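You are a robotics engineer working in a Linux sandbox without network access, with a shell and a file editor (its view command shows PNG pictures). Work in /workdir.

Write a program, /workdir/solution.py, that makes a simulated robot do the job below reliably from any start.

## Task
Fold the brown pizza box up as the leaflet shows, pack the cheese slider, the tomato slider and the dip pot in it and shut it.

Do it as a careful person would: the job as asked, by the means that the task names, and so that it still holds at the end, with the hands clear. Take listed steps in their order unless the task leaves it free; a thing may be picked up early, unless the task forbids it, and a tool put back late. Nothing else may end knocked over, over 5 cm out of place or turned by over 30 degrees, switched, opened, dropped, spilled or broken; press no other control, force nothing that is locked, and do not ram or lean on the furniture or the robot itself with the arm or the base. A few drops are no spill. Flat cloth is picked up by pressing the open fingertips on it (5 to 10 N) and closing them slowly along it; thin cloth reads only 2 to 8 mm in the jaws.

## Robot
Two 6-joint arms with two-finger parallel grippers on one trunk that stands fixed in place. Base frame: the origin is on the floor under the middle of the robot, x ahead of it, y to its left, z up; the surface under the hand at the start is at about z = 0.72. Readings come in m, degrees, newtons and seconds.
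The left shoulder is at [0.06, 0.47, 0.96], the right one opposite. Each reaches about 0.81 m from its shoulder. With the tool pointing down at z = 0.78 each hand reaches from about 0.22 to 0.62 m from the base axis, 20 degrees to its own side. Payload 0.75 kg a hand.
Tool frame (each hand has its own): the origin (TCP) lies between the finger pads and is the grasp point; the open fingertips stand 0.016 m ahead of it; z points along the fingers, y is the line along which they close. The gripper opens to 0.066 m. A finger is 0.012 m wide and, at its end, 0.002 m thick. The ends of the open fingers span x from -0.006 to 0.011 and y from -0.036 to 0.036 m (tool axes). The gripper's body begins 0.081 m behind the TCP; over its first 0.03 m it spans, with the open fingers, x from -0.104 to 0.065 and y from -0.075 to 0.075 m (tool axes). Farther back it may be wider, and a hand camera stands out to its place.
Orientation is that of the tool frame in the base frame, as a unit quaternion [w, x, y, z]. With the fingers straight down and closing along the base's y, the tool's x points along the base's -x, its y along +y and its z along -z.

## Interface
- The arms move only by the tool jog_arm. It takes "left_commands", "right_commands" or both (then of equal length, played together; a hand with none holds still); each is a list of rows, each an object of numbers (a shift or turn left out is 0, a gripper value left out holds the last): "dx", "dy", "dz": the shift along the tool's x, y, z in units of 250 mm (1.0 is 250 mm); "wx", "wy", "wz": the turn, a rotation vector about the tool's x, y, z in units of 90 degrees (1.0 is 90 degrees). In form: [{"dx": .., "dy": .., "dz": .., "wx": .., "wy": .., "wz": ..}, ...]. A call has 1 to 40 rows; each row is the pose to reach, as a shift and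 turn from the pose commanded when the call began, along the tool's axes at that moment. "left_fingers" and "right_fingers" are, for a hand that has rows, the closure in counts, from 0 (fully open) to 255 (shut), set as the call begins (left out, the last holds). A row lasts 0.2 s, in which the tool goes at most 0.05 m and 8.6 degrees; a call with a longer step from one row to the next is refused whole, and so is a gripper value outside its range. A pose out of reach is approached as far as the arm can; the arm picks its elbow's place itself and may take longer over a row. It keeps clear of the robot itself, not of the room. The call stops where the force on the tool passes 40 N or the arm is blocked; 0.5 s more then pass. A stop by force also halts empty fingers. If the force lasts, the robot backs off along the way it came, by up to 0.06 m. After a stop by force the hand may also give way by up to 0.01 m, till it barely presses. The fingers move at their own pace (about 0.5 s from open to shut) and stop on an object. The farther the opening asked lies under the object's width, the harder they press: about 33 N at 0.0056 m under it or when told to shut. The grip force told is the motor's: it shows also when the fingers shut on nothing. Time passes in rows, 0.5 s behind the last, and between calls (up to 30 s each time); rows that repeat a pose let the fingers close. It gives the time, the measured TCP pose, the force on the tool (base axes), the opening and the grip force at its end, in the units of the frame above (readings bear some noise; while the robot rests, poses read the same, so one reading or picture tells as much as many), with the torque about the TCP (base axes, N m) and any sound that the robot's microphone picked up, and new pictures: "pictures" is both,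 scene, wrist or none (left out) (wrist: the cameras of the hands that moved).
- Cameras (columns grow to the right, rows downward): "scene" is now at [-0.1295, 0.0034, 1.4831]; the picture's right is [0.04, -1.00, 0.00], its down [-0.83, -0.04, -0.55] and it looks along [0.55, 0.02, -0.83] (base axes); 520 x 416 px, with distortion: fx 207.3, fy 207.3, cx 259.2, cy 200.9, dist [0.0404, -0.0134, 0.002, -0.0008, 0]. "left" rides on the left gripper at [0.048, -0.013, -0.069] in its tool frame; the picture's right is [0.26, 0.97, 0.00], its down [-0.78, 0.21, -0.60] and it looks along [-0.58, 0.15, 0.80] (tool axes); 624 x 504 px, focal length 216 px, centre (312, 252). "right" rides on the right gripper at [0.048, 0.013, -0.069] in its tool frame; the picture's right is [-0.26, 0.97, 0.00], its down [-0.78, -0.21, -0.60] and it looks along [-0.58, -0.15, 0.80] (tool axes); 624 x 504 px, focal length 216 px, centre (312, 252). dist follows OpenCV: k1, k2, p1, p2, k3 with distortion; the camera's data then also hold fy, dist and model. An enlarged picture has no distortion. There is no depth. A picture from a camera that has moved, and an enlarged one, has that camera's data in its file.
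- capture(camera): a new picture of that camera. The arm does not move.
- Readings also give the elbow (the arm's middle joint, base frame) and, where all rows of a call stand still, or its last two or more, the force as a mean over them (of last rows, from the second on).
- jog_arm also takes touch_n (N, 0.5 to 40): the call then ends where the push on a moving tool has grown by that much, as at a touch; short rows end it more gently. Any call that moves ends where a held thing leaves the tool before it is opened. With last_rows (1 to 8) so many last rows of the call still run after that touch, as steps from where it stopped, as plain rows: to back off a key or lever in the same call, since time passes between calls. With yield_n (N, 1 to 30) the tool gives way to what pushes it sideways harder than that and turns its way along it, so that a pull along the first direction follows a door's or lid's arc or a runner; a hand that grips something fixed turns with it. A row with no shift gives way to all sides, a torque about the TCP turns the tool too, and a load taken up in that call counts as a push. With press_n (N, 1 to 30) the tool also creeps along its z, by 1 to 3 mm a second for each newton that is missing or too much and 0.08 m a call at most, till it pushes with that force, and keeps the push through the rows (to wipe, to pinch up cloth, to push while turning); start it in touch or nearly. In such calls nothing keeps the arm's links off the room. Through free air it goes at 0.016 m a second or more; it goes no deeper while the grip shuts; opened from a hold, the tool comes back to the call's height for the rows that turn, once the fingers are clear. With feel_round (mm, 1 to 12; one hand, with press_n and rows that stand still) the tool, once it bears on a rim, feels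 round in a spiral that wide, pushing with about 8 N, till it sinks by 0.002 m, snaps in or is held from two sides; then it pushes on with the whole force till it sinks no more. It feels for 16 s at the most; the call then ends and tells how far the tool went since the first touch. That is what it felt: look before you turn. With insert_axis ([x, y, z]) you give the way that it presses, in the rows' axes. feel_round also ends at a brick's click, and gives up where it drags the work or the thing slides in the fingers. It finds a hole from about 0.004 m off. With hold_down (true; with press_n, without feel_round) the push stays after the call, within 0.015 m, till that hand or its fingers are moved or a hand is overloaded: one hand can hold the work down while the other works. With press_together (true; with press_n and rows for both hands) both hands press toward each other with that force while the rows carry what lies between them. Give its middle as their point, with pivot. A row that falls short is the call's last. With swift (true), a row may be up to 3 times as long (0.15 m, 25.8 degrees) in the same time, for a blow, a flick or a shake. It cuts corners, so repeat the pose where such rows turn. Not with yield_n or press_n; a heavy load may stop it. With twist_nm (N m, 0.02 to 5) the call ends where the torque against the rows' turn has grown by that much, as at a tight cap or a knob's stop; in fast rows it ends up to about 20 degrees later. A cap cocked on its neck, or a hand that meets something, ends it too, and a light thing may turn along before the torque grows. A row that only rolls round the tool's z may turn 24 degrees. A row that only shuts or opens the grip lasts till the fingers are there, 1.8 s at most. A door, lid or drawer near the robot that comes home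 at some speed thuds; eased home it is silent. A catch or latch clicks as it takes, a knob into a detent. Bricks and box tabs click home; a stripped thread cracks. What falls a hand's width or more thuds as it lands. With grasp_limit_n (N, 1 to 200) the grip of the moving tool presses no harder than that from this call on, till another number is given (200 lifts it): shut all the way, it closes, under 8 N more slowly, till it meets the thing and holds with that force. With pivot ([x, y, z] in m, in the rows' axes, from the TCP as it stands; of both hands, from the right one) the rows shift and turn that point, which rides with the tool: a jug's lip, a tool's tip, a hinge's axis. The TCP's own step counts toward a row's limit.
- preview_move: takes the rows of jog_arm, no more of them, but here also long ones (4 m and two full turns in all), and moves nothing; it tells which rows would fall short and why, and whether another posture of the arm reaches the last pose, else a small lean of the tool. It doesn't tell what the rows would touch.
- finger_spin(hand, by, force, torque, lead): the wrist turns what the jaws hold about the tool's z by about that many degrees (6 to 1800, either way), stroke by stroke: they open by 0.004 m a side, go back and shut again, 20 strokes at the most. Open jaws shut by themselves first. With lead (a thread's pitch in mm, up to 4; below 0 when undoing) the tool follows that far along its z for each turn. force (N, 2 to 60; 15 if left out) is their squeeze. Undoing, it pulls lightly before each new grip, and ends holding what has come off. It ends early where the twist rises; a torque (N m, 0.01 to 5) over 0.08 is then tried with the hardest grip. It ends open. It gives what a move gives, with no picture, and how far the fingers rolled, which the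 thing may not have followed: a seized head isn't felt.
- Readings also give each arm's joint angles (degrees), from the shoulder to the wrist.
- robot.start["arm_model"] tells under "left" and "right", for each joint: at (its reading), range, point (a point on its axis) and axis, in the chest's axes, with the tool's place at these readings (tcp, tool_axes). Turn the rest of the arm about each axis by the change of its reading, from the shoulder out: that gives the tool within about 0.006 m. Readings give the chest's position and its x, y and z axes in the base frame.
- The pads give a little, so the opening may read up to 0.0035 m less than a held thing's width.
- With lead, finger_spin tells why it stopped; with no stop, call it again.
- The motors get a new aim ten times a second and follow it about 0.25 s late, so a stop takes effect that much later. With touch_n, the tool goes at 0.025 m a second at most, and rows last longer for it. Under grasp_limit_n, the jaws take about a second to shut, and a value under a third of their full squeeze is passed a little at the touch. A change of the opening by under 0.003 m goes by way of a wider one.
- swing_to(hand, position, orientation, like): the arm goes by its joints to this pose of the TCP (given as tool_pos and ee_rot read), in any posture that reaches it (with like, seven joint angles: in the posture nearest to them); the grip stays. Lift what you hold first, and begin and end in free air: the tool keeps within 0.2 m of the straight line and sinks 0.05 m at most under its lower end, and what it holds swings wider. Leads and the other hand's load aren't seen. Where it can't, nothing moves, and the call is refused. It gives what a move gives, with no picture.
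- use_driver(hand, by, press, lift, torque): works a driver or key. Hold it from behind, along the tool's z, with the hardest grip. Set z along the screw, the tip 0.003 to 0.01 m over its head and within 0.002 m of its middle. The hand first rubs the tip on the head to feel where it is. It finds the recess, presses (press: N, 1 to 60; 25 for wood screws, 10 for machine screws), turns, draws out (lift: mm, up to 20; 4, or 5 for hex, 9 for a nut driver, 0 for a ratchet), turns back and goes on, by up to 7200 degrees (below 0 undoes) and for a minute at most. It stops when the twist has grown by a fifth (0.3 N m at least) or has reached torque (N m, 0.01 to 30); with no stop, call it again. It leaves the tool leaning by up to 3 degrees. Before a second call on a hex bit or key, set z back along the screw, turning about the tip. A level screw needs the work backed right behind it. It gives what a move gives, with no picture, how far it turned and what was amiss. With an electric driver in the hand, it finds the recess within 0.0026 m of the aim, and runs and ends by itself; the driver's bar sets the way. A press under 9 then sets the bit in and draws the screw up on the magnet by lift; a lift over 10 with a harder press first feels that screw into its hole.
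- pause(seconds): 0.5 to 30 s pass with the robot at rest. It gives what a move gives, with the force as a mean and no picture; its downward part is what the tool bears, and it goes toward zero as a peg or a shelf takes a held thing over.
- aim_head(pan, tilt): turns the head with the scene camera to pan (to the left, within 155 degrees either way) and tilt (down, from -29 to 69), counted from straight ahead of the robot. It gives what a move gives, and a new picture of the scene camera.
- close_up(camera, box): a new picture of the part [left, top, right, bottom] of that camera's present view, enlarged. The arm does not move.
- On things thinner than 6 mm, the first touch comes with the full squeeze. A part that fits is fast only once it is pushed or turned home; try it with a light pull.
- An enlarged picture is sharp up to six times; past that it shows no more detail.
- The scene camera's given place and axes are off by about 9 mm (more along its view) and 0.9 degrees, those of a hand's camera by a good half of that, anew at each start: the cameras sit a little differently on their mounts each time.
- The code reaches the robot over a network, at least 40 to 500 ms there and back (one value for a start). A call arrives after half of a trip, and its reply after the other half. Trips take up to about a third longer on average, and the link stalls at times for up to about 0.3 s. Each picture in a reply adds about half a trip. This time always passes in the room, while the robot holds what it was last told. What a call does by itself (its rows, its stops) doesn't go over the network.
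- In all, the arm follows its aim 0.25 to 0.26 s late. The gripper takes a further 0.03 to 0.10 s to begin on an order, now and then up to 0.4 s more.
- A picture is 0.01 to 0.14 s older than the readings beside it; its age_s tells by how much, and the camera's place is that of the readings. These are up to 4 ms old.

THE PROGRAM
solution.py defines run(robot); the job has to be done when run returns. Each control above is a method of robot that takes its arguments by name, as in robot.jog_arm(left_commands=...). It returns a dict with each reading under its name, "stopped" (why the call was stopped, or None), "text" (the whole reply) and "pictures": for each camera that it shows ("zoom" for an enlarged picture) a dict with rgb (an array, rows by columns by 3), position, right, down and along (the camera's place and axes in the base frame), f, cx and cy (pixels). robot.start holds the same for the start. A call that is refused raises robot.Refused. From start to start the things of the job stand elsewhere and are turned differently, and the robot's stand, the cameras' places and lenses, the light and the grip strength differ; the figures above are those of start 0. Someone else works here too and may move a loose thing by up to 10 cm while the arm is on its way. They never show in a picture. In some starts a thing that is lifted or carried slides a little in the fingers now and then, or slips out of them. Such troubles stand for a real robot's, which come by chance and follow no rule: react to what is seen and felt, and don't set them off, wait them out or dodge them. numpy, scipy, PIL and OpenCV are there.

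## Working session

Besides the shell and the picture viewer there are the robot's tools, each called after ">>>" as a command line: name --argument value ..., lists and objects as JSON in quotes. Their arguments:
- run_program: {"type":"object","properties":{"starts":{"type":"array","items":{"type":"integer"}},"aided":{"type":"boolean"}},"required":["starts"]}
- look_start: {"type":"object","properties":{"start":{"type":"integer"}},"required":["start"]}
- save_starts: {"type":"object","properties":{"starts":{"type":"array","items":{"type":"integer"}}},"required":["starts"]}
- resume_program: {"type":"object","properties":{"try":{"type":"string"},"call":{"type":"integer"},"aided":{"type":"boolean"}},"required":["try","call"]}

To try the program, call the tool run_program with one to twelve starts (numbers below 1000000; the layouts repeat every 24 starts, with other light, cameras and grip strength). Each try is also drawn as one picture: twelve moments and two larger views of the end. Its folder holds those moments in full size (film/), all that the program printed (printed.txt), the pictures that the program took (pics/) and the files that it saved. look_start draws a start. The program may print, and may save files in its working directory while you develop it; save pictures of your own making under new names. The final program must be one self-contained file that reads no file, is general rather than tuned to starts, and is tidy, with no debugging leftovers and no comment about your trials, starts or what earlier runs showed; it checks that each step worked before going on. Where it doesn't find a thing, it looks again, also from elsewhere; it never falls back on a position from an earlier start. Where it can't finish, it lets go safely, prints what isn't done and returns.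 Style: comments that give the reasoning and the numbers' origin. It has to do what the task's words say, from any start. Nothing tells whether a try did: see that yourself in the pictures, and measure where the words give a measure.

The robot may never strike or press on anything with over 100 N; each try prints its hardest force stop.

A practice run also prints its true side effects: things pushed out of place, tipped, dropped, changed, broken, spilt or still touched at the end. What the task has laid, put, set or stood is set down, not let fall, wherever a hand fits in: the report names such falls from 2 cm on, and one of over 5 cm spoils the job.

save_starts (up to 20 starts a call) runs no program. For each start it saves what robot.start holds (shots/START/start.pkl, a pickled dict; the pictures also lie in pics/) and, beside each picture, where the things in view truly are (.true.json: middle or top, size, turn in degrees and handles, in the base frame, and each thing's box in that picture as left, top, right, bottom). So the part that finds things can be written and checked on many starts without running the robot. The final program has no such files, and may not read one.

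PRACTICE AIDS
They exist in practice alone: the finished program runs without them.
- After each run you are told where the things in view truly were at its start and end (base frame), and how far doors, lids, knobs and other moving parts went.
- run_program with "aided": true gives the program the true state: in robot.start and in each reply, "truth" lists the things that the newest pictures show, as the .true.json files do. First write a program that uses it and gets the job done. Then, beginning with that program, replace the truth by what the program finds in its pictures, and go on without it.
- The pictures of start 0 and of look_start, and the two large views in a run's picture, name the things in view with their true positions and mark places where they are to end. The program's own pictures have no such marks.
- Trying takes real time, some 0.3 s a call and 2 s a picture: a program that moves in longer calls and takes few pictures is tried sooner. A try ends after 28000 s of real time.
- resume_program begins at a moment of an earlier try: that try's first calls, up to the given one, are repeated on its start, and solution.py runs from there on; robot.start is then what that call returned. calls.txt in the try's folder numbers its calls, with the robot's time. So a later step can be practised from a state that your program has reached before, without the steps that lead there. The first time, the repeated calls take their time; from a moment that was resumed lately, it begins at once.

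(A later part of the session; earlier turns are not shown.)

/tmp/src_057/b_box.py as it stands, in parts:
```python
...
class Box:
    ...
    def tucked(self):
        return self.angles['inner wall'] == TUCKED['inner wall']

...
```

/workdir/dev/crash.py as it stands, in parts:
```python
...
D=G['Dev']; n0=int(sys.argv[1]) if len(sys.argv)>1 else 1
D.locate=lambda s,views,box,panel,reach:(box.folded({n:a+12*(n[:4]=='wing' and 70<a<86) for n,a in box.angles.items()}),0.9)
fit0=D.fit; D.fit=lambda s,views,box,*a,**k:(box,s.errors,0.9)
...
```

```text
truly, at the start (base frame, m): brown pizza box middle [0.315, -0.225, 0.721], turned 133.0 degrees; cheese slider middle [0.521, 0.11, 0.745], turned -14.0 degrees; brown pizza box inside top [0.314, -0.227, 0.723], turned 133.0 degrees; tomato slider middle [0.542, 0.195, 0.745], turned 26.0 degrees; dip pot middle [0.501, 0.024, 0.738], turned -14.0 degrees; brown pizza box front wall middle [0.402, -0.144, 0.721], turned to -0.0 degrees (shut 90.0, open 0.0); brown pizza box wall top middle [0.424, -0.123, 0.721], turned to -0.0 degrees (shut 90.0, open 0.0); brown pizza box inner wall middle [0.447, -0.102, 0.721], turned to -0.0 degrees (shut 90.0, open 0.0); brown pizza box left front ear middle [0.485, -0.236, 0.721], turned to -0.0 degrees (shut 90.0, open 0.0); brown pizza box left side middle [0.4, -0.316, 0.721], turned to 0.0 degrees (shut 90.0, open 0.0); brown pizza box right front ear middle [0.316, -0.055, 0.721], turned to -0.0 degrees (shut 90.0, open 0.0); brown pizza box right side middle [0.23, -0.135, 0.721], turned to 0.0 degrees (shut 90.0, open 0.0); brown pizza box back wall middle [0.228, -0.307, 0.721], turned to -0.0 degrees (shut 90.0, open 0.0); brown pizza box left back ear middle [0.314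, -0.396, 0.721], turned to 0.0 degrees (shut 90.0, open 0.0); order tray middle [0.521, 0.11, 0.724], turned -14.0 degrees; pizza box leaflet middle [0.453, -0.529, 0.853], turned -132.0 degrees
truly, at the end (base frame, m): brown pizza box middle [0.31, -0.179, 0.721], turned 139.0 degrees; cheese slider middle [0.521, 0.114, 0.745], turned -15.0 degrees; brown pizza box inside top [0.309, -0.181, 0.723], turned 139.0 degrees; tomato slider middle [0.543, 0.2, 0.745], turned 25.0 degrees; dip pot middle [0.499, 0.029, 0.738], turned -15.0 degrees; brown pizza box inner wall middle [0.4, -0.076, 0.797], turned to 7.0 degrees (shut 90.0, open 0.0); brown pizza box left side middle [0.385, -0.244, 0.749], turned to 84.8 degrees (shut 90.0, open 0.0); brown pizza box wall top middle [0.394, -0.083, 0.768], turned to 14.2 degrees (shut 90.0, open 0.0); brown pizza box left front ear middle [0.42, -0.16, 0.752], turned to 93.6 degrees (shut 90.0, open 0.0); brown pizza box right front ear middle [0.314, -0.068, 0.752], turned to 93.4 degrees (shut 90.0, open 0.0); brown pizza box front wall middle [0.382, -0.097, 0.743], turned to 51.4 degrees (shut 90.0, open 0.0); brown pizza box left back ear middle [0.304, -0.293, 0.752], turned to 87.2 degrees (shut 90.0, open 0.0); brown pizza box right side middle [0.236, -0.114, 0.749], turned to 84.3 degrees (shut 90.0, open 0.0); yellow t-shirt middle [0.675, -0.29, 0.764], its own corners (two of the hem, then the upper outer ends) [[0.614, -0.362, 0.723], [0.669, -0.269, 0.722], [0.709, -0.438, 0.732], [0.584, -0.296, 0.721]], the middle of its top edge [0.775, -0.235, 0.724], 12% lying open; pizza box leaflet middle [0.453, -0.529, 0.853], turned -132.0 degrees; brown pizza box right back ear middle [0.198, -0.202, 0.752],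 turned to 85.0 degrees (shut 90.0, open 0.0)
truly, parts that move: brown pizza box front wall turns from 90 (shut) to 0 (open) degrees: -0 at the start, -1.8 to 90.9 on the way, 51.4 at the end; brown pizza box wall top turns from 90 (shut) to 0 (open) degrees: -0 at the start, -0.3 to 18.5 on the way, 14.2 at the end; brown pizza box inner wall turns from 90 (shut) to 0 (open) degrees: -0 at the start, -0.1 to 10.9 on the way, 7 at the end; brown pizza box left front ear turns from 90 (shut) to 0 (open) degrees: -0 at the start, -18.4 to 156.2 on the way, 93.6 at the end; brown pizza box left side turns from 90 (shut) to 0 (open) degrees: 0 at the start, 0 to 142.9 on the way, 84.8 at the end; brown pizza box right front ear turns from 90 (shut) to 0 (open) degrees: -0 at the start, -32.6 to 156 on the way, 93.4 at the end; brown pizza box right side turns from 90 (shut) to 0 (open) degrees: 0 at the start, -0.1 to 147.9 on the way, 84.3 at the end; brown pizza box back wall turns from 90 (shut) to 0 (open) degrees: -0 at the start, -0.5 to 0.2 on the way, 0.2 at the end

start 92: the program ran to its end; ended at 619 s after 265 calls; force stops 0; side effects: none; picture: runs/058_start92/film.png
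truly, at the start (base frame, m): brown pizza box middle [0.327, -0.247, 0.721], turned 114.0 degrees; cheese slider middle [0.594, 0.039, 0.745], turned -45.0 degrees; brown pizza box inside top [0.325, -0.247, 0.723], turned 114.0 degrees; tomato slider middle [0.656, 0.101, 0.745], turned -5.0 degrees; dip pot middle [0.532, -0.024, 0.738], turned -45.0 degrees; brown pizza box front wall middle [0.436, -0.199, 0.721], turned to -0.0 degrees (shut 90.0, open 0.0); brown pizza box wall top middle [0.464, -0.186, 0.721], turned to -0.0 degrees (shut 90.0, open 0.0); brown pizza box right side middle [0.276, -0.133, 0.721], turned to 0.0 degrees (shut 90.0, open 0.0); brown pizza box right front ear middle [0.384, -0.086, 0.721], turned to -0.0 degrees (shut 90.0, open 0.0); brown pizza box inner wall middle [0.492, -0.174, 0.721], turned to -0.0 degrees (shut 90.0, open 0.0); brown pizza box left side middle [0.377, -0.36, 0.721], turned to 0.0 degrees (shut 90.0, open 0.0); brown pizza box left front ear middle [0.484, -0.313, 0.721], turned to -0.0 degrees (shut 90.0, open 0.0); brown pizza box back wall middle [0.217, -0.295, 0.721], turned to -0.0 degrees (shut 90.0, open 0.0); brown pizza box left back ear middle [0.269, -0.408, 0.721], turned to 0.0 degrees (shut 90.0, open 0.0); pizza box leaflet middle [0.449, -0.538, 0.853], turned -141.0 degrees; brown pizza box lid middle [0.113, -0.341, 0.721], turned to 0.0 degrees (shut 90.0, open 0.0)
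truly, at the end (base frame, m): brown pizza box middle [0.317, -0.183, 0.721], turned 137.0 degrees; cheese slider middle [0.598, 0.04, 0.745], turned -45.0 degrees; brown pizza box inside top [0.316, -0.184, 0.723], turned 137.0 degrees; tomato slider middle [0.66, 0.103, 0.745], turned -5.0 degrees; dip pot middle [0.537, -0.023, 0.738], turned -45.0 degrees; brown pizza box inner wall middle [0.409, -0.084, 0.797], turned to 8.1 degrees (shut 90.0, open 0.0); brown pizza box wall top middle [0.404, -0.09, 0.768], turned to 16.1 degrees (shut 90.0, open 0.0); brown pizza box front wall middle [0.391, -0.104, 0.743], turned to 51.3 degrees (shut 90.0, open 0.0); brown pizza box right front ear middle [0.327, -0.072, 0.75], turned to 90.6 degrees (shut 90.0, open 0.0); brown pizza box left front ear middle [0.427, -0.167, 0.751], turned to 91.1 degrees (shut 90.0, open 0.0); brown pizza box right side middle [0.245, -0.116, 0.749], turned to 87.1 degrees (shut 90.0, open 0.0); brown pizza box left side middle [0.389, -0.251, 0.749], turned to 85.5 degrees (shut 90.0, open 0.0); brown pizza box left back ear middle [0.306, -0.296, 0.751], turned to 87.8 degrees (shut 90.0, open 0.0); order tray middle [0.598, 0.04, 0.724], turned -45.0 degrees; brown pizza box right back ear middle [0.205, -0.202, 0.75], turned to 86.3 degrees (shut 90.0, open 0.0); brown pizza box back wall middle [0.235, -0.27, 0.722], turned to 0.1 degrees (shut 90.0, open 0.0)
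truly, parts that move: brown pizza box front wall turns from 90 (shut) to 0 (open) degrees: -0 at the start, -1.3 to 90.5 on the way, 51.3 at the end; brown pizza box wall top turns from 90 (shut) to 0 (open) degrees: -0 at the start, -0.5 to 24.3 on the way, 16.1 at the end; brown pizza box right side turns from 90 (shut) to 0 (open) degrees: 0 at the start, -0.2 to 148.8 on the way, 87.1 at the end; brown pizza box right front ear turns from 90 (shut) to 0 (open) degrees: -0 at the start, -36.2 to 153.6 on the way, 90.6 at the end; brown pizza box inner wall turns from 90 (shut) to 0 (open) degrees: -0 at the start, -0.1 to 11.9 on the way, 8.1 at the end; brown pizza box left side turns from 90 (shut) to 0 (open) degrees: 0 at the start, -0.1 to 144.9 on the way, 85.5 at the end; brown pizza box left front ear turns from 90 (shut) to 0 (open) degrees: -0 at the start, -23.9 to 155.2 on the way, 91.1 at the end; brown pizza box back wall turns from 90 (shut) to 0 (open) degrees: -0 at the start, -0.5 to 0.3 on the way, 0.1 at the end

start 94: the program ran to its end; ended at 647 s after 284 calls; force stops 1, the hardest at 42 N; side effects: none; picture: runs/058_start94/film.png
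truly, at the start (base frame, m): brown pizza box middle [0.286, -0.218, 0.721], turned 132.0 degrees; cheese slider middle [0.5, 0.097, 0.745], turned -84.0 degrees; brown pizza box inside top [0.285, -0.219, 0.723], turned 132.0 degrees; tomato slider middle [0.588, 0.107, 0.745], turned -44.0 degrees; dip pot middle [0.413, 0.088, 0.738], turned -84.0 degrees; brown pizza box left side middle [0.37, -0.309, 0.721], turned to 0.0 degrees (shut 90.0, open 0.0); brown pizza box left front ear middle [0.456, -0.23, 0.721], turned to -0.0 degrees (shut 90.0, open 0.0); brown pizza box front wall middle [0.374, -0.137, 0.721], turned to -0.0 degrees (shut 90.0, open 0.0); brown pizza box wall top middle [0.397, -0.116, 0.721], turned to -0.0 degrees (shut 90.0, open 0.0); brown pizza box inner wall middle [0.419, -0.096, 0.721], turned to -0.0 degrees (shut 90.0, open 0.0); pizza box leaflet middle [0.442, -0.527, 0.853], turned -143.0 degrees; brown pizza box left back ear middle [0.283, -0.388, 0.721], turned to 0.0 degrees (shut 90.0, open 0.0); order tray middle [0.5, 0.097, 0.724], turned -84.0 degrees; brown pizza box right front ear middle [0.289, -0.047, 0.721], turned to -0.0 degrees (shut 90.0, open 0.0); brown pizza box back wall middle [0.198, -0.298, 0.721], turned to -0.0 degrees (shut 90.0, open 0.0); brown pizza box right side middle [0.202, -0.126, 0.721], turned to 0.0 degrees (shut 90.0, open 0.0)
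truly, at the end (base frame, m): brown pizza box middle [0.324, -0.205, 0.721], turned 148.0 degrees; cheese slider middle [0.5, 0.097, 0.745], turned -84.0 degrees; brown pizza box inside top [0.323, -0.206, 0.723], turned 148.0 degrees; tomato slider middle [0.588, 0.107, 0.745], turned -44.0 degrees; dip pot middle [0.413, 0.088, 0.738], turned -84.0 degrees; brown pizza box inner wall middle [0.399, -0.087, 0.796], turned to 7.2 degrees (shut 90.0, open 0.0); brown pizza box wall top middle [0.393, -0.097, 0.768], turned to 10.0 degrees (shut 90.0, open 0.0); brown pizza box front wall middle [0.383, -0.113, 0.743], turned to 51.3 degrees (shut 90.0, open 0.0); brown pizza box right front ear middle [0.311, -0.094, 0.752], turned to 93.5 degrees (shut 90.0, open 0.0); brown pizza box left front ear middle [0.429, -0.168, 0.75], turned to 92.8 degrees (shut 90.0, open 0.0); order tray middle [0.5, 0.097, 0.724], turned -84.0 degrees; brown pizza box right side middle [0.24, -0.151, 0.749], turned to 83.1 degrees (shut 90.0, open 0.0); brown pizza box left side middle [0.407, -0.257, 0.749], turned to 87.0 degrees (shut 90.0, open 0.0); brown pizza box right back ear middle [0.217, -0.241, 0.752], turned to 89.5 degrees (shut 90.0, open 0.0); brown pizza box left back ear middle [0.335, -0.316, 0.75], turned to 90.4 degrees (shut 90.0, open 0.0); brown pizza box back wall middle [0.26, -0.305, 0.722], turned to 0.2 degrees (shut 90.0, open 0.0)
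truly, parts that move: brown pizza box left side turns from 90 (shut) to 0 (open) degrees: 0 at the start, -0.1 to 147 on the way, 87 at the end; brown pizza box left front ear turns from 90 (shut) to 0 (open) degrees: -0 at the start, -28.2 to 155 on the way, 92.8 at the end; brown pizza box front wall turns from 90 (shut) to 0 (open) degrees: -0 at the start, -1.2 to 90.9 on the way, 51.3 at the end; brown pizza box wall top turns from 90 (shut) to 0 (open) degrees: -0 at the start, -0.6 to 13.7 on the way, 10 at the end; brown pizza box inner wall turns from 90 (shut) to 0 (open) degrees: -0 at the start, -0 to 13.1 on the way, 7.2 at the end; brown pizza box left back ear turns from 90 (shut) to 0 (open) degrees: 0 at the start, -28.2 to 156.8 on the way, 90.4 at the end; brown pizza box right front ear turns from 90 (shut) to 0 (open) degrees: -0 at the start, -29.9 to 156 on the way, 93.5 at the end; brown pizza box back wall turns from 90 (shut) to 0 (open) degrees: -0 at the start, -1 to 0.3 on the way, 0.2 at the end

start 119: the program ran to its end; ended at 617 s after 246 calls; force stops 0; side effects: none; picture: runs/058_start119/film.png
truly, at the start (base frame, m): brown pizza box middle [0.355, -0.229, 0.721], turned 135.0 degrees; cheese slider middle [0.539, 0.078, 0.745], turned -171.0 degrees; brown pizza box inside top [0.354, -0.23, 0.723], turned 135.0 degrees; tomato slider middle [0.553, -0.009, 0.745], turned -131.0 degrees; dip pot middle [0.525, 0.165, 0.738], turned -171.0 degrees; brown pizza box right front ear middle [0.349, -0.058, 0.721], turned to -0.0 degrees (shut 90.0, open 0.0); order tray middle [0.539, 0.078, 0.724], turned -171.0 degrees; brown pizza box back wall middle [0.271, -0.314, 0.721], turned to -0.0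 degrees (shut 90.0, open 0.0); brown pizza box front wall middle [0.439, -0.144, 0.721], turned to -0.0 degrees (shut 90.0, open 0.0); brown pizza box left side middle [0.444, -0.316, 0.721], turned to 0.0 degrees (shut 90.0, open 0.0); brown pizza box right side middle [0.267, -0.142, 0.721], turned to 0.0 degrees (shut 90.0, open 0.0); brown pizza box inner wall middle [0.482, -0.1, 0.721], turned to -0.0 degrees (shut 90.0, open 0.0); brown pizza box wall top middle [0.46, -0.122, 0.721], turned to -0.0 degrees (shut 90.0, open 0.0); brown pizza box left back ear middle [0.361, -0.4, 0.721], turned to 0.0 degrees (shut 90.0, open 0.0); brown pizza box left front ear middle [0.526, -0.232, 0.721], turned to -0.0 degrees (shut 90.0, open 0.0); pizza box leaflet middle [0.428, -0.513, 0.853], turned -137.0 degrees
truly, at the end (base frame, m): brown pizza box middle [0.319, -0.173, 0.721], turned 138.0 degrees; cheese slider middle [0.541, 0.08, 0.745], turned -170.0 degrees; brown pizza box inside top [0.318, -0.174, 0.723], turned 138.0 degrees; tomato slider middle [0.556, -0.007, 0.745], turned -130.0 degrees; dip pot middle [0.525, 0.166, 0.738], turned -170.0 degrees; brown pizza box inner wall middle [0.411, -0.072, 0.797], turned to 12.5 degrees (shut 90.0, open 0.0); brown pizza box left side middle [0.393, -0.239, 0.749], turned to 86.2 degrees (shut 90.0, open 0.0); brown pizza box wall top middle [0.405, -0.078, 0.768], turned to 11.2 degrees (shut 90.0, open 0.0); brown pizza box left front ear middle [0.43, -0.154, 0.751], turned to 90.6 degrees (shut 90.0, open 0.0); brown pizza box right front ear middle [0.326, -0.061, 0.751], turned to 90.8 degrees (shut 90.0, open 0.0); brown pizza box left back ear middle [0.311, -0.286, 0.751], turned to 87.2 degrees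 (shut 90.0, open 0.0); brown pizza box front wall middle [0.392, -0.092, 0.743], turned to 51.2 degrees (shut 90.0, open 0.0); yellow t-shirt middle [0.675, -0.29, 0.764], its own corners (two of the hem, then the upper outer ends) [[0.614, -0.362, 0.723], [0.669, -0.269, 0.722], [0.709, -0.438, 0.732], [0.584, -0.296, 0.721]], the middle of its top edge [0.775, -0.235, 0.724], 12% lying open; pizza box leaflet middle [0.429, -0.513, 0.853], turned -136.0 degrees; order tray middle [0.541, 0.08, 0.724], turned -170.0 degrees; brown pizza box right side middle [0.246, -0.107, 0.749], turned to 85.0 degrees (shut 90.0, open 0.0)
truly, parts that move: brown pizza box right front ear turns from 90 (shut) to 0 (open) degrees: -0 at the start, -25.6 to 155 on the way, 90.8 at the end; brown pizza box back wall turns from 90 (shut) to 0 (open) degrees: -0 at the start, -0.6 to 0.3 on the way, 0.1 at the end; brown pizza box front wall turns from 90 (shut) to 0 (open) degrees: -0 at the start, -1.3 to 90.5 on the way, 51.2 at the end; brown pizza box left side turns from 90 (shut) to 0 (open) degrees: 0 at the start, 0 to 146.5 on the way, 86.2 at the end; brown pizza box right side turns from 90 (shut) to 0 (open) degrees: 0 at the start, 0 to 145.5 on the way, 85 at the end; brown pizza box inner wall turns from 90 (shut) to 0 (open) degrees: -0 at the start, -0 to 15.9 on the way, 12.5 at the end; brown pizza box wall top turns from 90 (shut) to 0 (open) degrees: -0 at the start, -0.2 to 17.4 on the way, 11.2 at the end; brown pizza box left back ear turns from 90 (shut) to 0 (open) degrees: 0 at the start, -27.9 to 156.3 on the way, 87.2 at the end
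```

```bash
cd /workdir; for s in 89 91 85 113 115; do echo == $s; tail -n 7 runs/058_start$s/log.txt | cut -c1-200; done
```

```text
== 89
    ~~~~~~~~~~^^^^^^^^^^^^^^^^^^^^^^^^^^^^^^^^^^^^^^^^^^
  File "solution.py", line 1769, in bring
    walls += ['front wall'] * self.box.tucked
             ~~~~~~~~~~~~~~~^~~~~~~~~~~~~~~~~
TypeError: can't multiply sequence by non-int of type 'numpy.bool'

261 END t=583 cpu 41
== 91
    ~~~~~~~~~~^^^^^^^^^^^^^^^^^^^^^^^^^^^^^^^^^^^^^^^^^^
  File "solution.py", line 1769, in bring
    walls += ['front wall'] * self.box.tucked
             ~~~~~~~~~~~~~~~^~~~~~~~~~~~~~~~~
TypeError: can't multiply sequence by non-int of type 'numpy.bool'

279 END t=651 cpu 44
== 85
    ~~~~~~~~~~^^^^^^^^^^^^^^^^^^^^^^^^^^^^^^^^^^^^^^^^^^
  File "solution.py", line 1769, in bring
    walls += ['front wall'] * self.box.tucked
             ~~~~~~~~~~~~~~~^~~~~~~~~~~~~~~~~
TypeError: can't multiply sequence by non-int of type 'numpy.bool'

245 END t=554 cpu 42
== 113
    ~~~~~~~~~~^^^^^^^^^^^^^^^^^^^^^^^^^^^^^^^^^^^^^^^^^^
  File "solution.py", line 1769, in bring
    walls += ['front wall'] * self.box.tucked
             ~~~~~~~~~~~~~~~^~~~~~~~~~~~~~~~~
TypeError: can't multiply sequence by non-int of type 'numpy.bool'

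282 END t=648 cpu 46
== 115
    ~~~~~~~~~~^^^^^^^^^^^^^^^^^^^^^^^^^^^^^^^^^^^^^^^^^^
  File "solution.py", line 1769, in bring
    walls += ['front wall'] * self.box.tucked
             ~~~~~~~~~~~~~~~^~~~~~~~~~~~~~~~~
TypeError: can't multiply sequence by non-int of type 'numpy.bool'

308 END t=700 cpu 46
```

```bash
cd /workdir; sed -i "s/return self.angles\['inner wall'\] == TUCKED\['inner wall'\]/return bool(self.angles['inner wall'] == TUCKED['inner wall'])/" src/b_box.py; grep -n "\] \* " src/*.py | grep -v "np\.\|\* \[" | cut -c1-150 | grep "\] \* (\|\] \* self\|\] \* bool"; sed -i "s/D.locate=lambda s,views,box,panel,reach:(box.folded({n:a+12/D.locate=lambda s,views,box,panel,reach:(box.folded({n:np.float64(a)+12/" dev/crash.py; for s in 113 115 96 97 103 105 92 94 119; do echo == $s; awk '/STEP fold the front wall/{f=1} f' runs/058_start$s/log.txt | grep -E "tip|miss| L " | cut -c1-150 | grep -v "gap 2\.[0-9]" ; done;  cat runs/058_start*/log.txt | grep " miss " | sed -E 's/^[0-9]+ miss Trouble on the way to //; s/row [0-9]+/row/; s/\(the read.*//; s/; the comm.*//; s/at [0-9]+ N//' | sort | uniq -c | sort -rn; grep -H "BAD" runs/058_start*/log.txt | cut -c1-180
```

```text
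src/d_motion.py:64:            for q, force in path + path[-1:] * (count - len(path)):
src/d_motion.py:215:            return (self.free_space(arm, nodes[i] + f[:, None] * (nodes[j] - nodes[i]), gap) > wanted).all()
src/e_vision.py:240:    tries += [box.folded(TUCKED)] * ('wall top' in ranges)
src/e_vision.py:444:            score -= 0.3 * hidden_by(balls, self.scene.eye, slab.t[None])[:, 0] * (slab.t[2] < TABLE + 10)
src/e_vision.py:458:        guesses = [self.box] + [before] * (before not in (None, self.box))
src/f_fold.py:156:        places = [boxes[0]] + [dragged] * bool(dragged)
src/f_fold.py:262:        tips[:, [0, -1]] -= R[..., 2][:, [0, -1]] * (depth + 20)
src/f_fold.py:594:        walls += ['front wall'] * self.box.tucked
== 113
264    L [0.66] [318 -204 52] b  | err [-0.9  0.  -0.1] BE--3
268    r tip [-41 62 4] err [-3 0 -1] ff [0 0 -24] F [-7 -1 29] gap 0.0 grip 20.1
269    r tip [-41 62 4] err [-3 0 -1] ff [0 0 -20] F [-5 -1 26] gap 0.0 grip 19.6
272    l tip [187 92 4] err [0 1 2] ff [-12 0 -5] F [20 11 9] gap 42.9 grip 7.6
273    l tip [180 88 33] err [4 1 -2] ff [-7 0 -2] F [13 -1 -0] gap 42.1 grip 6.1
274    l tip [68 84 76] err [-3 2 2] ff [-3 -0 0] F [7 8 3] gap 40.6 grip 2.2
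282    L [0.78] [319 -203 52] b FE+=92 FE-=93 FW=52 IW=10 S+=85 WT=10 | err [-2.2 -2.9  0. ] FW-3 FE+-3 FE--3
TypeError: can't multiply sequence by non-int of type 'numpy.bool'
== 115
264    L [0.73] [316 -198 48] b  | err [-0.7  0.2  0.3] 
277    L [0.74] [316 -200 48] b  | err [-1.4 -0.1  0.3] 
290    L [0.73] [316 -200 49] b  | err [-1.5  0.3  0.2] 
294    r tip [-59 63 4] err [-1 1 -1] ff [0 0 -24] F [-5 -2 30] gap 0.0 grip 23.3
295    r tip [-59 63 4] err [-1 1 -1] ff [0 0 -19] F [-6 -2 26] gap 0.0 grip 23.7
298    l tip [188 91 3] err [1 -0 0] ff [-12 -0 -5] F [18 9 7] gap 42.1 grip 7.3
299    l tip [180 87 35] err [4 1 -0] ff [-7 -0 -2] F [11 0 -1] gap 41.3 grip 4.8
300    l tip [66 84 77] err [-5 2 4] ff [-3 -0 0] F [6 5 3] gap 40.6 grip 1.5
308    L [0.72] [316 -199 49] b FE+=90 FE-=90 FW=51 IW=10 WT=17 | err [-1.4 -1.6  0.4] 
TypeError: can't multiply sequence by non-int of type 'numpy.bool'
== 96
249    L [0.76] [320 -176 47] b  | err [-0.3  0.   0.2] 
253    r tip [-39 60 5] err [-1 -2 0] ff [0 0 -24] F [-4 0 26] gap 0.0 grip 20.8
256    l tip [183 93 1] err [-3 2 -2] ff [-12 -0 -5] F [15 7 3] gap 42.5 grip 6.7
257    l tip [177 89 33] err [1 3 -3] ff [-7 -0 -2] F [10 -1 0] gap 41.8 grip 4.5
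258    l tip [176 89 38] err [-1 3 -2] ff [-7 -0 -2] F [9 -1 0] gap 41.8 grip 4.4
259    l tip [70 84 74] err [-1 2 -1] ff [-3 0 0] F [7 8 1] gap 40.7 grip 1.9
267    L [0.77] [320 -176 47] b FE+=93 FE-=94 FW=51 WT=7 | err [-2.4 -2.6  0.1] FW-3 BE-+3
TypeError: can't multiply sequence by non-int of type 'numpy.bool'
== 97
263    L [0.73] [316 -176 48] b  | err [ 1.1 -0.3  0.3] 
267    r tip [-59 60 2] err [-1 -2 -3] ff [0 0 -24] F [-5 -1 24] gap 0.0 grip 20.8
270    l tip [184 90 2] err [-2 -1 1] ff [-12 -0 -5] F [17 8 6] gap 42.3 grip 6.6
271    l tip [178 89 33] err [2 3 -3] ff [-7 0 -2] F [12 -0 -1] gap 41.6 grip 5.0
272    l tip [177 89 36] err [0 3 -3] ff [-7 0 -2] F [11 -1 -1] gap 41.6 grip 5.1
273    l tip [68 84 75] err [-3 2 0] ff [-3 -0 0] F [5 6 2] gap 40.6 grip 1.2
281    L [0.73] [316 -175 48] b FE+=93 FE-=93 FW=51 IW=6 WT=12 | err [-1.1 -3.1  0.1] FW-3 FE+-3 BE-+3
TypeError: can't multiply sequence by non-int of type 'numpy.bool'
== 103
231    L [0.77] [315 -204 49] b  | err [0.6 0.8 0.5] 
235    r tip [-60 62 3] err [-1 -0 -1] ff [0 0 -24] F [-4 -1 22] gap 0.0 grip 24.3
238    l tip [185 91 4] err [-2 1 0] ff [-12 0 -5] F [16 1 8] gap 42.0 grip 6.9
239    l tip [177 88 34] err [0 2 -2] ff [-7 -0 -2] F [11 -0 0] gap 41.3 grip 4.5
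240    l tip [65 85 78] err [-6 3 3] ff [-3 0 0] F [6 7 3] gap 40.3 grip 0.9
248    L [0.75] [315 -202 50] b FE+=93 FE-=94 FW=52 IW=6 WT=18 | err [-0.8 -0.7  0.3] 
TypeError: can't multiply sequence by non-int of type 'numpy.bool'
== 105
275    L [0.82] [314 -177 49] b  | err [-0.1 -0.4  0.2] 
279    r tip [-61 61 3] err [-3 -1 -2] ff [0 0 -24] F [-4 -0 25] gap 0.0 grip 15.2
282    l tip [183 91 7] err [-3 -0 3] ff [-12 0 -5] F [18 5 10] gap 43.4 grip 6.9
283    l tip [177 88 33] err [1 2 -3] ff [-7 -0 -2] F [11 -2 -1] gap 42.3 grip 4.7
284    l tip [176 88 36] err [-0 2 -3] ff [-7 -0 -2] F [10 -3 -1] gap 42.3 grip 4.1
285    l tip [67 85 76] err [-4 3 1] ff [-3 -0 0] F [5 6 3] gap 40.6 grip 1.1
293    L [0.78] [315 -175 49] b FE+=93 FE-=94 FW=51 IW=7 WT=14 | err [-1.1 -2.3  0.5] BE-+3
TypeError: can't multiply sequence by non-int of type 'numpy.bool'
== 92
248    L [0.79] [314 -183 47] b  | err [-0.8 -0.2  0.3] 
252    r tip [-39 62 4] err [-1 -0 -0] ff [0 0 -24] F [-2 -0 22] gap 0.0 grip 24.8
255    l tip [186 93 4] err [-0 2 1] ff [-12 -0 -5] F [17 8 6] gap 42.2 grip 7.4
256    l tip [178 90 34] err [2 4 -2] ff [-7 0 -2] F [12 1 -0] gap 41.4 grip 5.0
257    l tip [66 85 78] err [-6 3 3] ff [-3 -0 0] F [6 5 3] gap 40.3 grip 0.9
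265    L [0.82] [314 -183 47] b FE+=91 FE-=91 FW=51 IW=8 WT=16 | err [-0.9 -1.7  0.2] FW-3 BE-+3
TypeError: can't multiply sequence by non-int of type 'numpy.bool'
== 94
266    L [0.81] [316 -208 57] b  | err [-0.  -0.2 -0.1] 
270    r tip [-60 32 3] err [-1 -0 -0] ff [0 0 -24] F [-3 -0 27] gap 0.0 grip 24.8
273    l tip [188 62 3] err [1 1 1] ff [-12 -0 -5] F [16 3 9] gap 42.1 grip 7.1
274    l tip [182 58 32] err [6 2 -4] ff [-7 0 -2] F [12 -1 -1] gap 41.7 grip 5.7
275    l tip [180 59 37] err [3 2 -3] ff [-7 0 -2] F [12 -1 0] gap 41.7 grip 5.1
276    l tip [69 56 74] err [-2 4 -1] ff [-3 0 0] F [9 9 2] gap 40.6 grip 2.2
284    L [0.74] [316 -208 57] b FE+=94 FE-=93 FW=51 IW=7 WT=10 | err [-0.1 -1.3 -0. ] FE+-4
TypeError: can't multiply sequence by non-int of type 'numpy.bool'
== 119
228    L [0.78] [316 -174 48] b  | err [ 0.3 -0.2  0.2] 
232    r tip [-41 62 4] err [-3 -0 -1] ff [0 0 -24] F [-5 -2 31] gap 0.0 grip 17.9
233    r tip [-41 62 4] err [-2 -0 -0] ff [0 0 -19] F [-6 -1 25] gap 0.0 grip 18.4
236    l tip [185 91 5] err [-2 0 1] ff [-13 0 -5] F [17 4 5] gap 42.8 grip 7.0
237    l tip [178 88 35] err [2 2 -1] ff [-7 -0 -2] F [12 1 -0] gap 41.8 grip 4.7
238    l tip [64 85 79] err [-7 3 5] ff [-3 0 0] F [6 6 2] gap 40.6 grip 0.6
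246    L [0.73] [317 -173 48] b FE+=91 FE-=91 FW=51 IW=12 WT=11 | err [-0.6 -1.2  0.5] 
TypeError: can't multiply sequence by non-int of type 'numpy.bool'
      2 slide the box: stopped in row (right hand): the force on the tool passed its limit  
      2 fold the side-: the edge slipped off the finger
      2 fold the side+: the edge slipped off the finger
      2 fold the front wall until both tabs click: stopped in row (right hand): the force on the tool passed its limit  
      2 20 miss Looking from where the hand is: the right hand fell short
      1 fold the side+: stopped in row (right hand): the force on the tool passed its limit  
      1 fold the front wall until both tabs click: stopped in row (left hand): the arm was blocked (hand on something outside)
      1 23 miss Looking from where the hand is: the right hand fell short
      1 123 miss Looking from where the hand is: the left camera has no free view
runs/058_start105/log.txt:159    L BAD [0.76] [370 -225 42] b BE+=-15 FE+=-16 S+=88 | err [ 0.4 -0.4  0. ] S+-3 BE++13
runs/058_start105/log.txt:172    L BAD [0.74] [398 -230 41] b  | err [ 0.5 -0.6  0. ] BE++13
runs/058_start113/log.txt:129    L BAD [0.75] [371 -213 41] b BE+=-13 FE+=-13 S+=87 | err [ 1.  -0.6 -0.1] S+-3 BE++14
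runs/058_start113/log.txt:143    L BAD [0.71] [399 -203 40] b S+=84 | err [-0.2 -2.2 -0. ] S+-3 BE++14 BE-+3
runs/058_start115/log.txt:129    L BAD [0.79] [368 -212 40] b BE+=-13 FE+=-13 S+=87 | err [-0.4 -0.6  0.1] BE++15
runs/058_start115/log.txt:143    L BAD [0.74] [391 -208 40] b S+=85 | err [-1.2 -0.3  0.1] BE++14
runs/058_start89/log.txt:128    L BAD [0.84] [370 -210 40] b BE+=-12 FE+=-12 S+=87 | err [-0.8 -1.6  0.1] BE++13
runs/058_start89/log.txt:142    L BAD [0.77] [399 -203 41] b S+=84 | err [-0.5 -0.8 -0.3] BE++11
runs/058_start91/log.txt:112    L BAD [0.74] [370 -214 39] b BE+=-16 FE+=-16 S+=88 | err [0.4 0.2 0.3] BE++16
runs/058_start91/log.txt:125    L BAD [0.72] [395 -214 42] b  | err [0.7 0.3 0. ] BE++17
```

```bash
cd /workdir; awk '/STEP fold the front wall/{f=1} f' runs/058_start89/log.txt | cut -c1-170 | head -30; grep -B5 -A3 "miss.*slide the box: stopped\|miss.*side+: stopped" runs/058_start*/log.txt | cut -c1-190 | grep -v "| stopped"; grep -c . /dev/null; grep "MODE" runs/058_start*/log.txt
```

```text
233 STEP fold the front wall until both tabs click
233 hold 31 right
238    r tip [4 -99 30] err [0 -1 -3] ff [0 0 0] F [0 0 3] gap 2.3 grip 14.7
239    r tip [-13 -106 31] err [1 -1 -2] ff [0 0 0] F [-0 1 1] gap 2.3 grip 14.4
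246    L [0.81] [316 -208 51] b  | err [-1.4  0.3 -0.2] 
246 team apart 30: l 10 at [193 82] z [-23 -31] | r 28 at [-58 62] z [-31 29]
250    r tip [-60 62 5] err [-2 -0 0] ff [0 0 -24] F [-6 -1 29] gap 0.0 grip 24.5
251    r tip [-60 62 5] err [-2 -0 0] ff [0 0 -21] F [-4 -1 28] gap 0.0 grip 24.7
254    l tip [186 91 5] err [-1 -0 1] ff [-12 0 -5] F [18 10 9] gap 42.1 grip 7.2
255 | stopped in row 4 (right hand): the force on the tool passed its limit at 42 N (the readings are from after the stop); the commanded pose is now the measured one
255 miss Trouble on the way to fold the front wall until both tabs click: stopped in row 4 (right hand): the force on the tool passed its limit at 42 N (the readings are 
261    L [0.82] [315 -208 51] b  | err [-1.7 -0.3  0. ] top+3
261 ^^^^^^^^^^^^^^^^^^^^^^^^^^^^^^^^^^^^^^^^^^^^^^^^^^^^
                self.work_front, 'front wall', 18, self.best_place(PLACES['front wall'], [self.box], 8, works), 10)
                ^^^^^^^^^^^^^^^^^^^^^^^^^^^^^^^^^^^^^^^^^^^^^^^^^^^^^^^^^^^^^^^^^^^^^^^^^^^^^^^^^^^^^^^^^^^^^^^^^^^
  File "solution.py", line 2212, in insist
    def insist(s,what,*a,**k): s.say('STEP',what); super().insist(what,*a,**k); s.saves=getattr(s,'saves',0)+1; s.save('%d'%s.robot.n)
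                                                   ~~~~~~~~~~~~~~^^^^^^^^^^^^^
  File "solution.py", line 1250, in insist
    self.bring(place + [min(self.shy, 21), 0, 0], slack)
    ~~~~~~~~~~^^^^^^^^^^^^^^^^^^^^^^^^^^^^^^^^^^^^^^^^^^
  File "solution.py", line 1769, in bring
    walls += ['front wall'] * self.box.tucked
             ~~~~~~~~~~~~~~~^~~~~~~~~~~~~~~~~
TypeError: can't multiply sequence by non-int of type 'numpy.bool'

261 END t=583 cpu 41
runs/058_start89/log.txt-40 STEP fold the side-
runs/058_start89/log.txt-40 team apart 117: l 24 at [120 130] z [25 -37] | r 27 at [-70 -130] z [-23 11]
runs/058_start89/log.txt-44    l tip [123 133 6] err [3 3 1] ff [0 0 -13] F [1 -2 9] gap 0.0 grip 22.6
runs/058_start89/log.txt-47    r tip [-73 -130 4] err [-3 -0 -0] ff [0 0 -14] F [-4 -1 19] gap 0.0 grip 25.0
runs/058_start89/log.txt:48 miss Trouble on the way to slide the box: stopped in row 7 (right hand): the force on the tool passed its limit at 42 N (the readings are from after the stop); th
runs/058_start89/log.txt-54    L [0.9] [294 -222 20] b  | err [-0.4  0.1 -0.1] 
runs/058_start89/log.txt-54 team apart 236: l 27 at [120 130] z [-12 -39] | r 28 at [-120 -130] z [-31 49]
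runs/058_start89/log.txt-58    l tip [122 130 5] err [2 0 1] ff [0 0 -12] F [-1 6 13] gap 0.0 grip 23.3
--
runs/058_start94/log.txt-40 STEP fold the side-
runs/058_start94/log.txt-40 team apart 187: l 28 at [120 130] z [-41 -10] | r 29 at [-120 -130] z [-3 25]
runs/058_start94/log.txt-44    l tip [121 129 7] err [1 -1 1] ff [0 0 -12] F [-0 1 12] gap 0.0 grip 25.8
runs/058_start94/log.txt-47    r tip [-122 -129 4] err [-2 1 -0] ff [0 0 -14] F [-3 2 18] gap 0.0 grip 22.6
runs/058_start94/log.txt:50 miss Trouble on the way to slide the box: stopped in row 4 (right hand): the force on the tool passed its limit at 42 N (the readings are from after the stop); th
runs/058_start94/log.txt-56    L [0.89] [309 -193 46] b  | err [ 0.1 -0.9 -0.1] 
runs/058_start94/log.txt-56 team apart 36: r 27 at [35 -140] z [28 27] | l 27 at [55 59] z [-39 -36]
runs/058_start94/log.txt-60    l tip [53 59 7] err [-2 1 1] ff [0 0 -24] F [-1 -1 21] gap 0.0 grip 26.4
--
runs/058_start97/log.txt-100    l tip [45 129 22] err [5 5 -14] ff [0 -12 -5] F [-1 14 -4] gap 42.0 grip 5.7
runs/058_start97/log.txt-101    l tip [59 121 37] err [19 -4 -12] ff [0 -12 -5] F [-4 -2 -6] gap 40.9 grip 2.7
runs/058_start97/log.txt-105    l tip [40 128 11] err [5 -3 1] ff [0 -6 -6] F [1 5 6] gap 40.9 grip 1.3
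runs/058_start97/log.txt-106    l tip [46 121 25] err [11 -3 -3] ff [-0 -5 -1] F [-1 3 -5] gap 40.9 grip 0.9
runs/058_start97/log.txt:107 miss Trouble on the way to fold the side+: stopped in row 21 (right hand): the force on the tool passed its limit at 40 N (the readings are from after the stop);
runs/058_start97/log.txt-113    L [0.69] [381 -234 38] b FE+=-2 S+=73 | err [ 1.3 -0.3 -0. ] 
runs/058_start97/log.txt-113 hold 31 right
runs/058_start97/log.txt-119    r tip [2 105 29] err [1 -2 -2] ff [0 0 0] F [1 2 2] gap 2.1 grip 14.4
0
runs/058_start103/log.txt:218 MODE 1
runs/058_start105/log.txt:262 MODE 1
runs/058_start113/log.txt:251 MODE 2
runs/058_start115/log.txt:251 MODE 1
runs/058_start119/log.txt:215 MODE 2
runs/058_start85/log.txt:217 MODE 1
runs/058_start89/log.txt:233 MODE 1
runs/058_start91/log.txt:251 MODE 2
runs/058_start92/log.txt:235 MODE 0
runs/058_start94/log.txt:253 MODE 2
runs/058_start96/log.txt:236 MODE 1
runs/058_start97/log.txt:250 MODE 1
```

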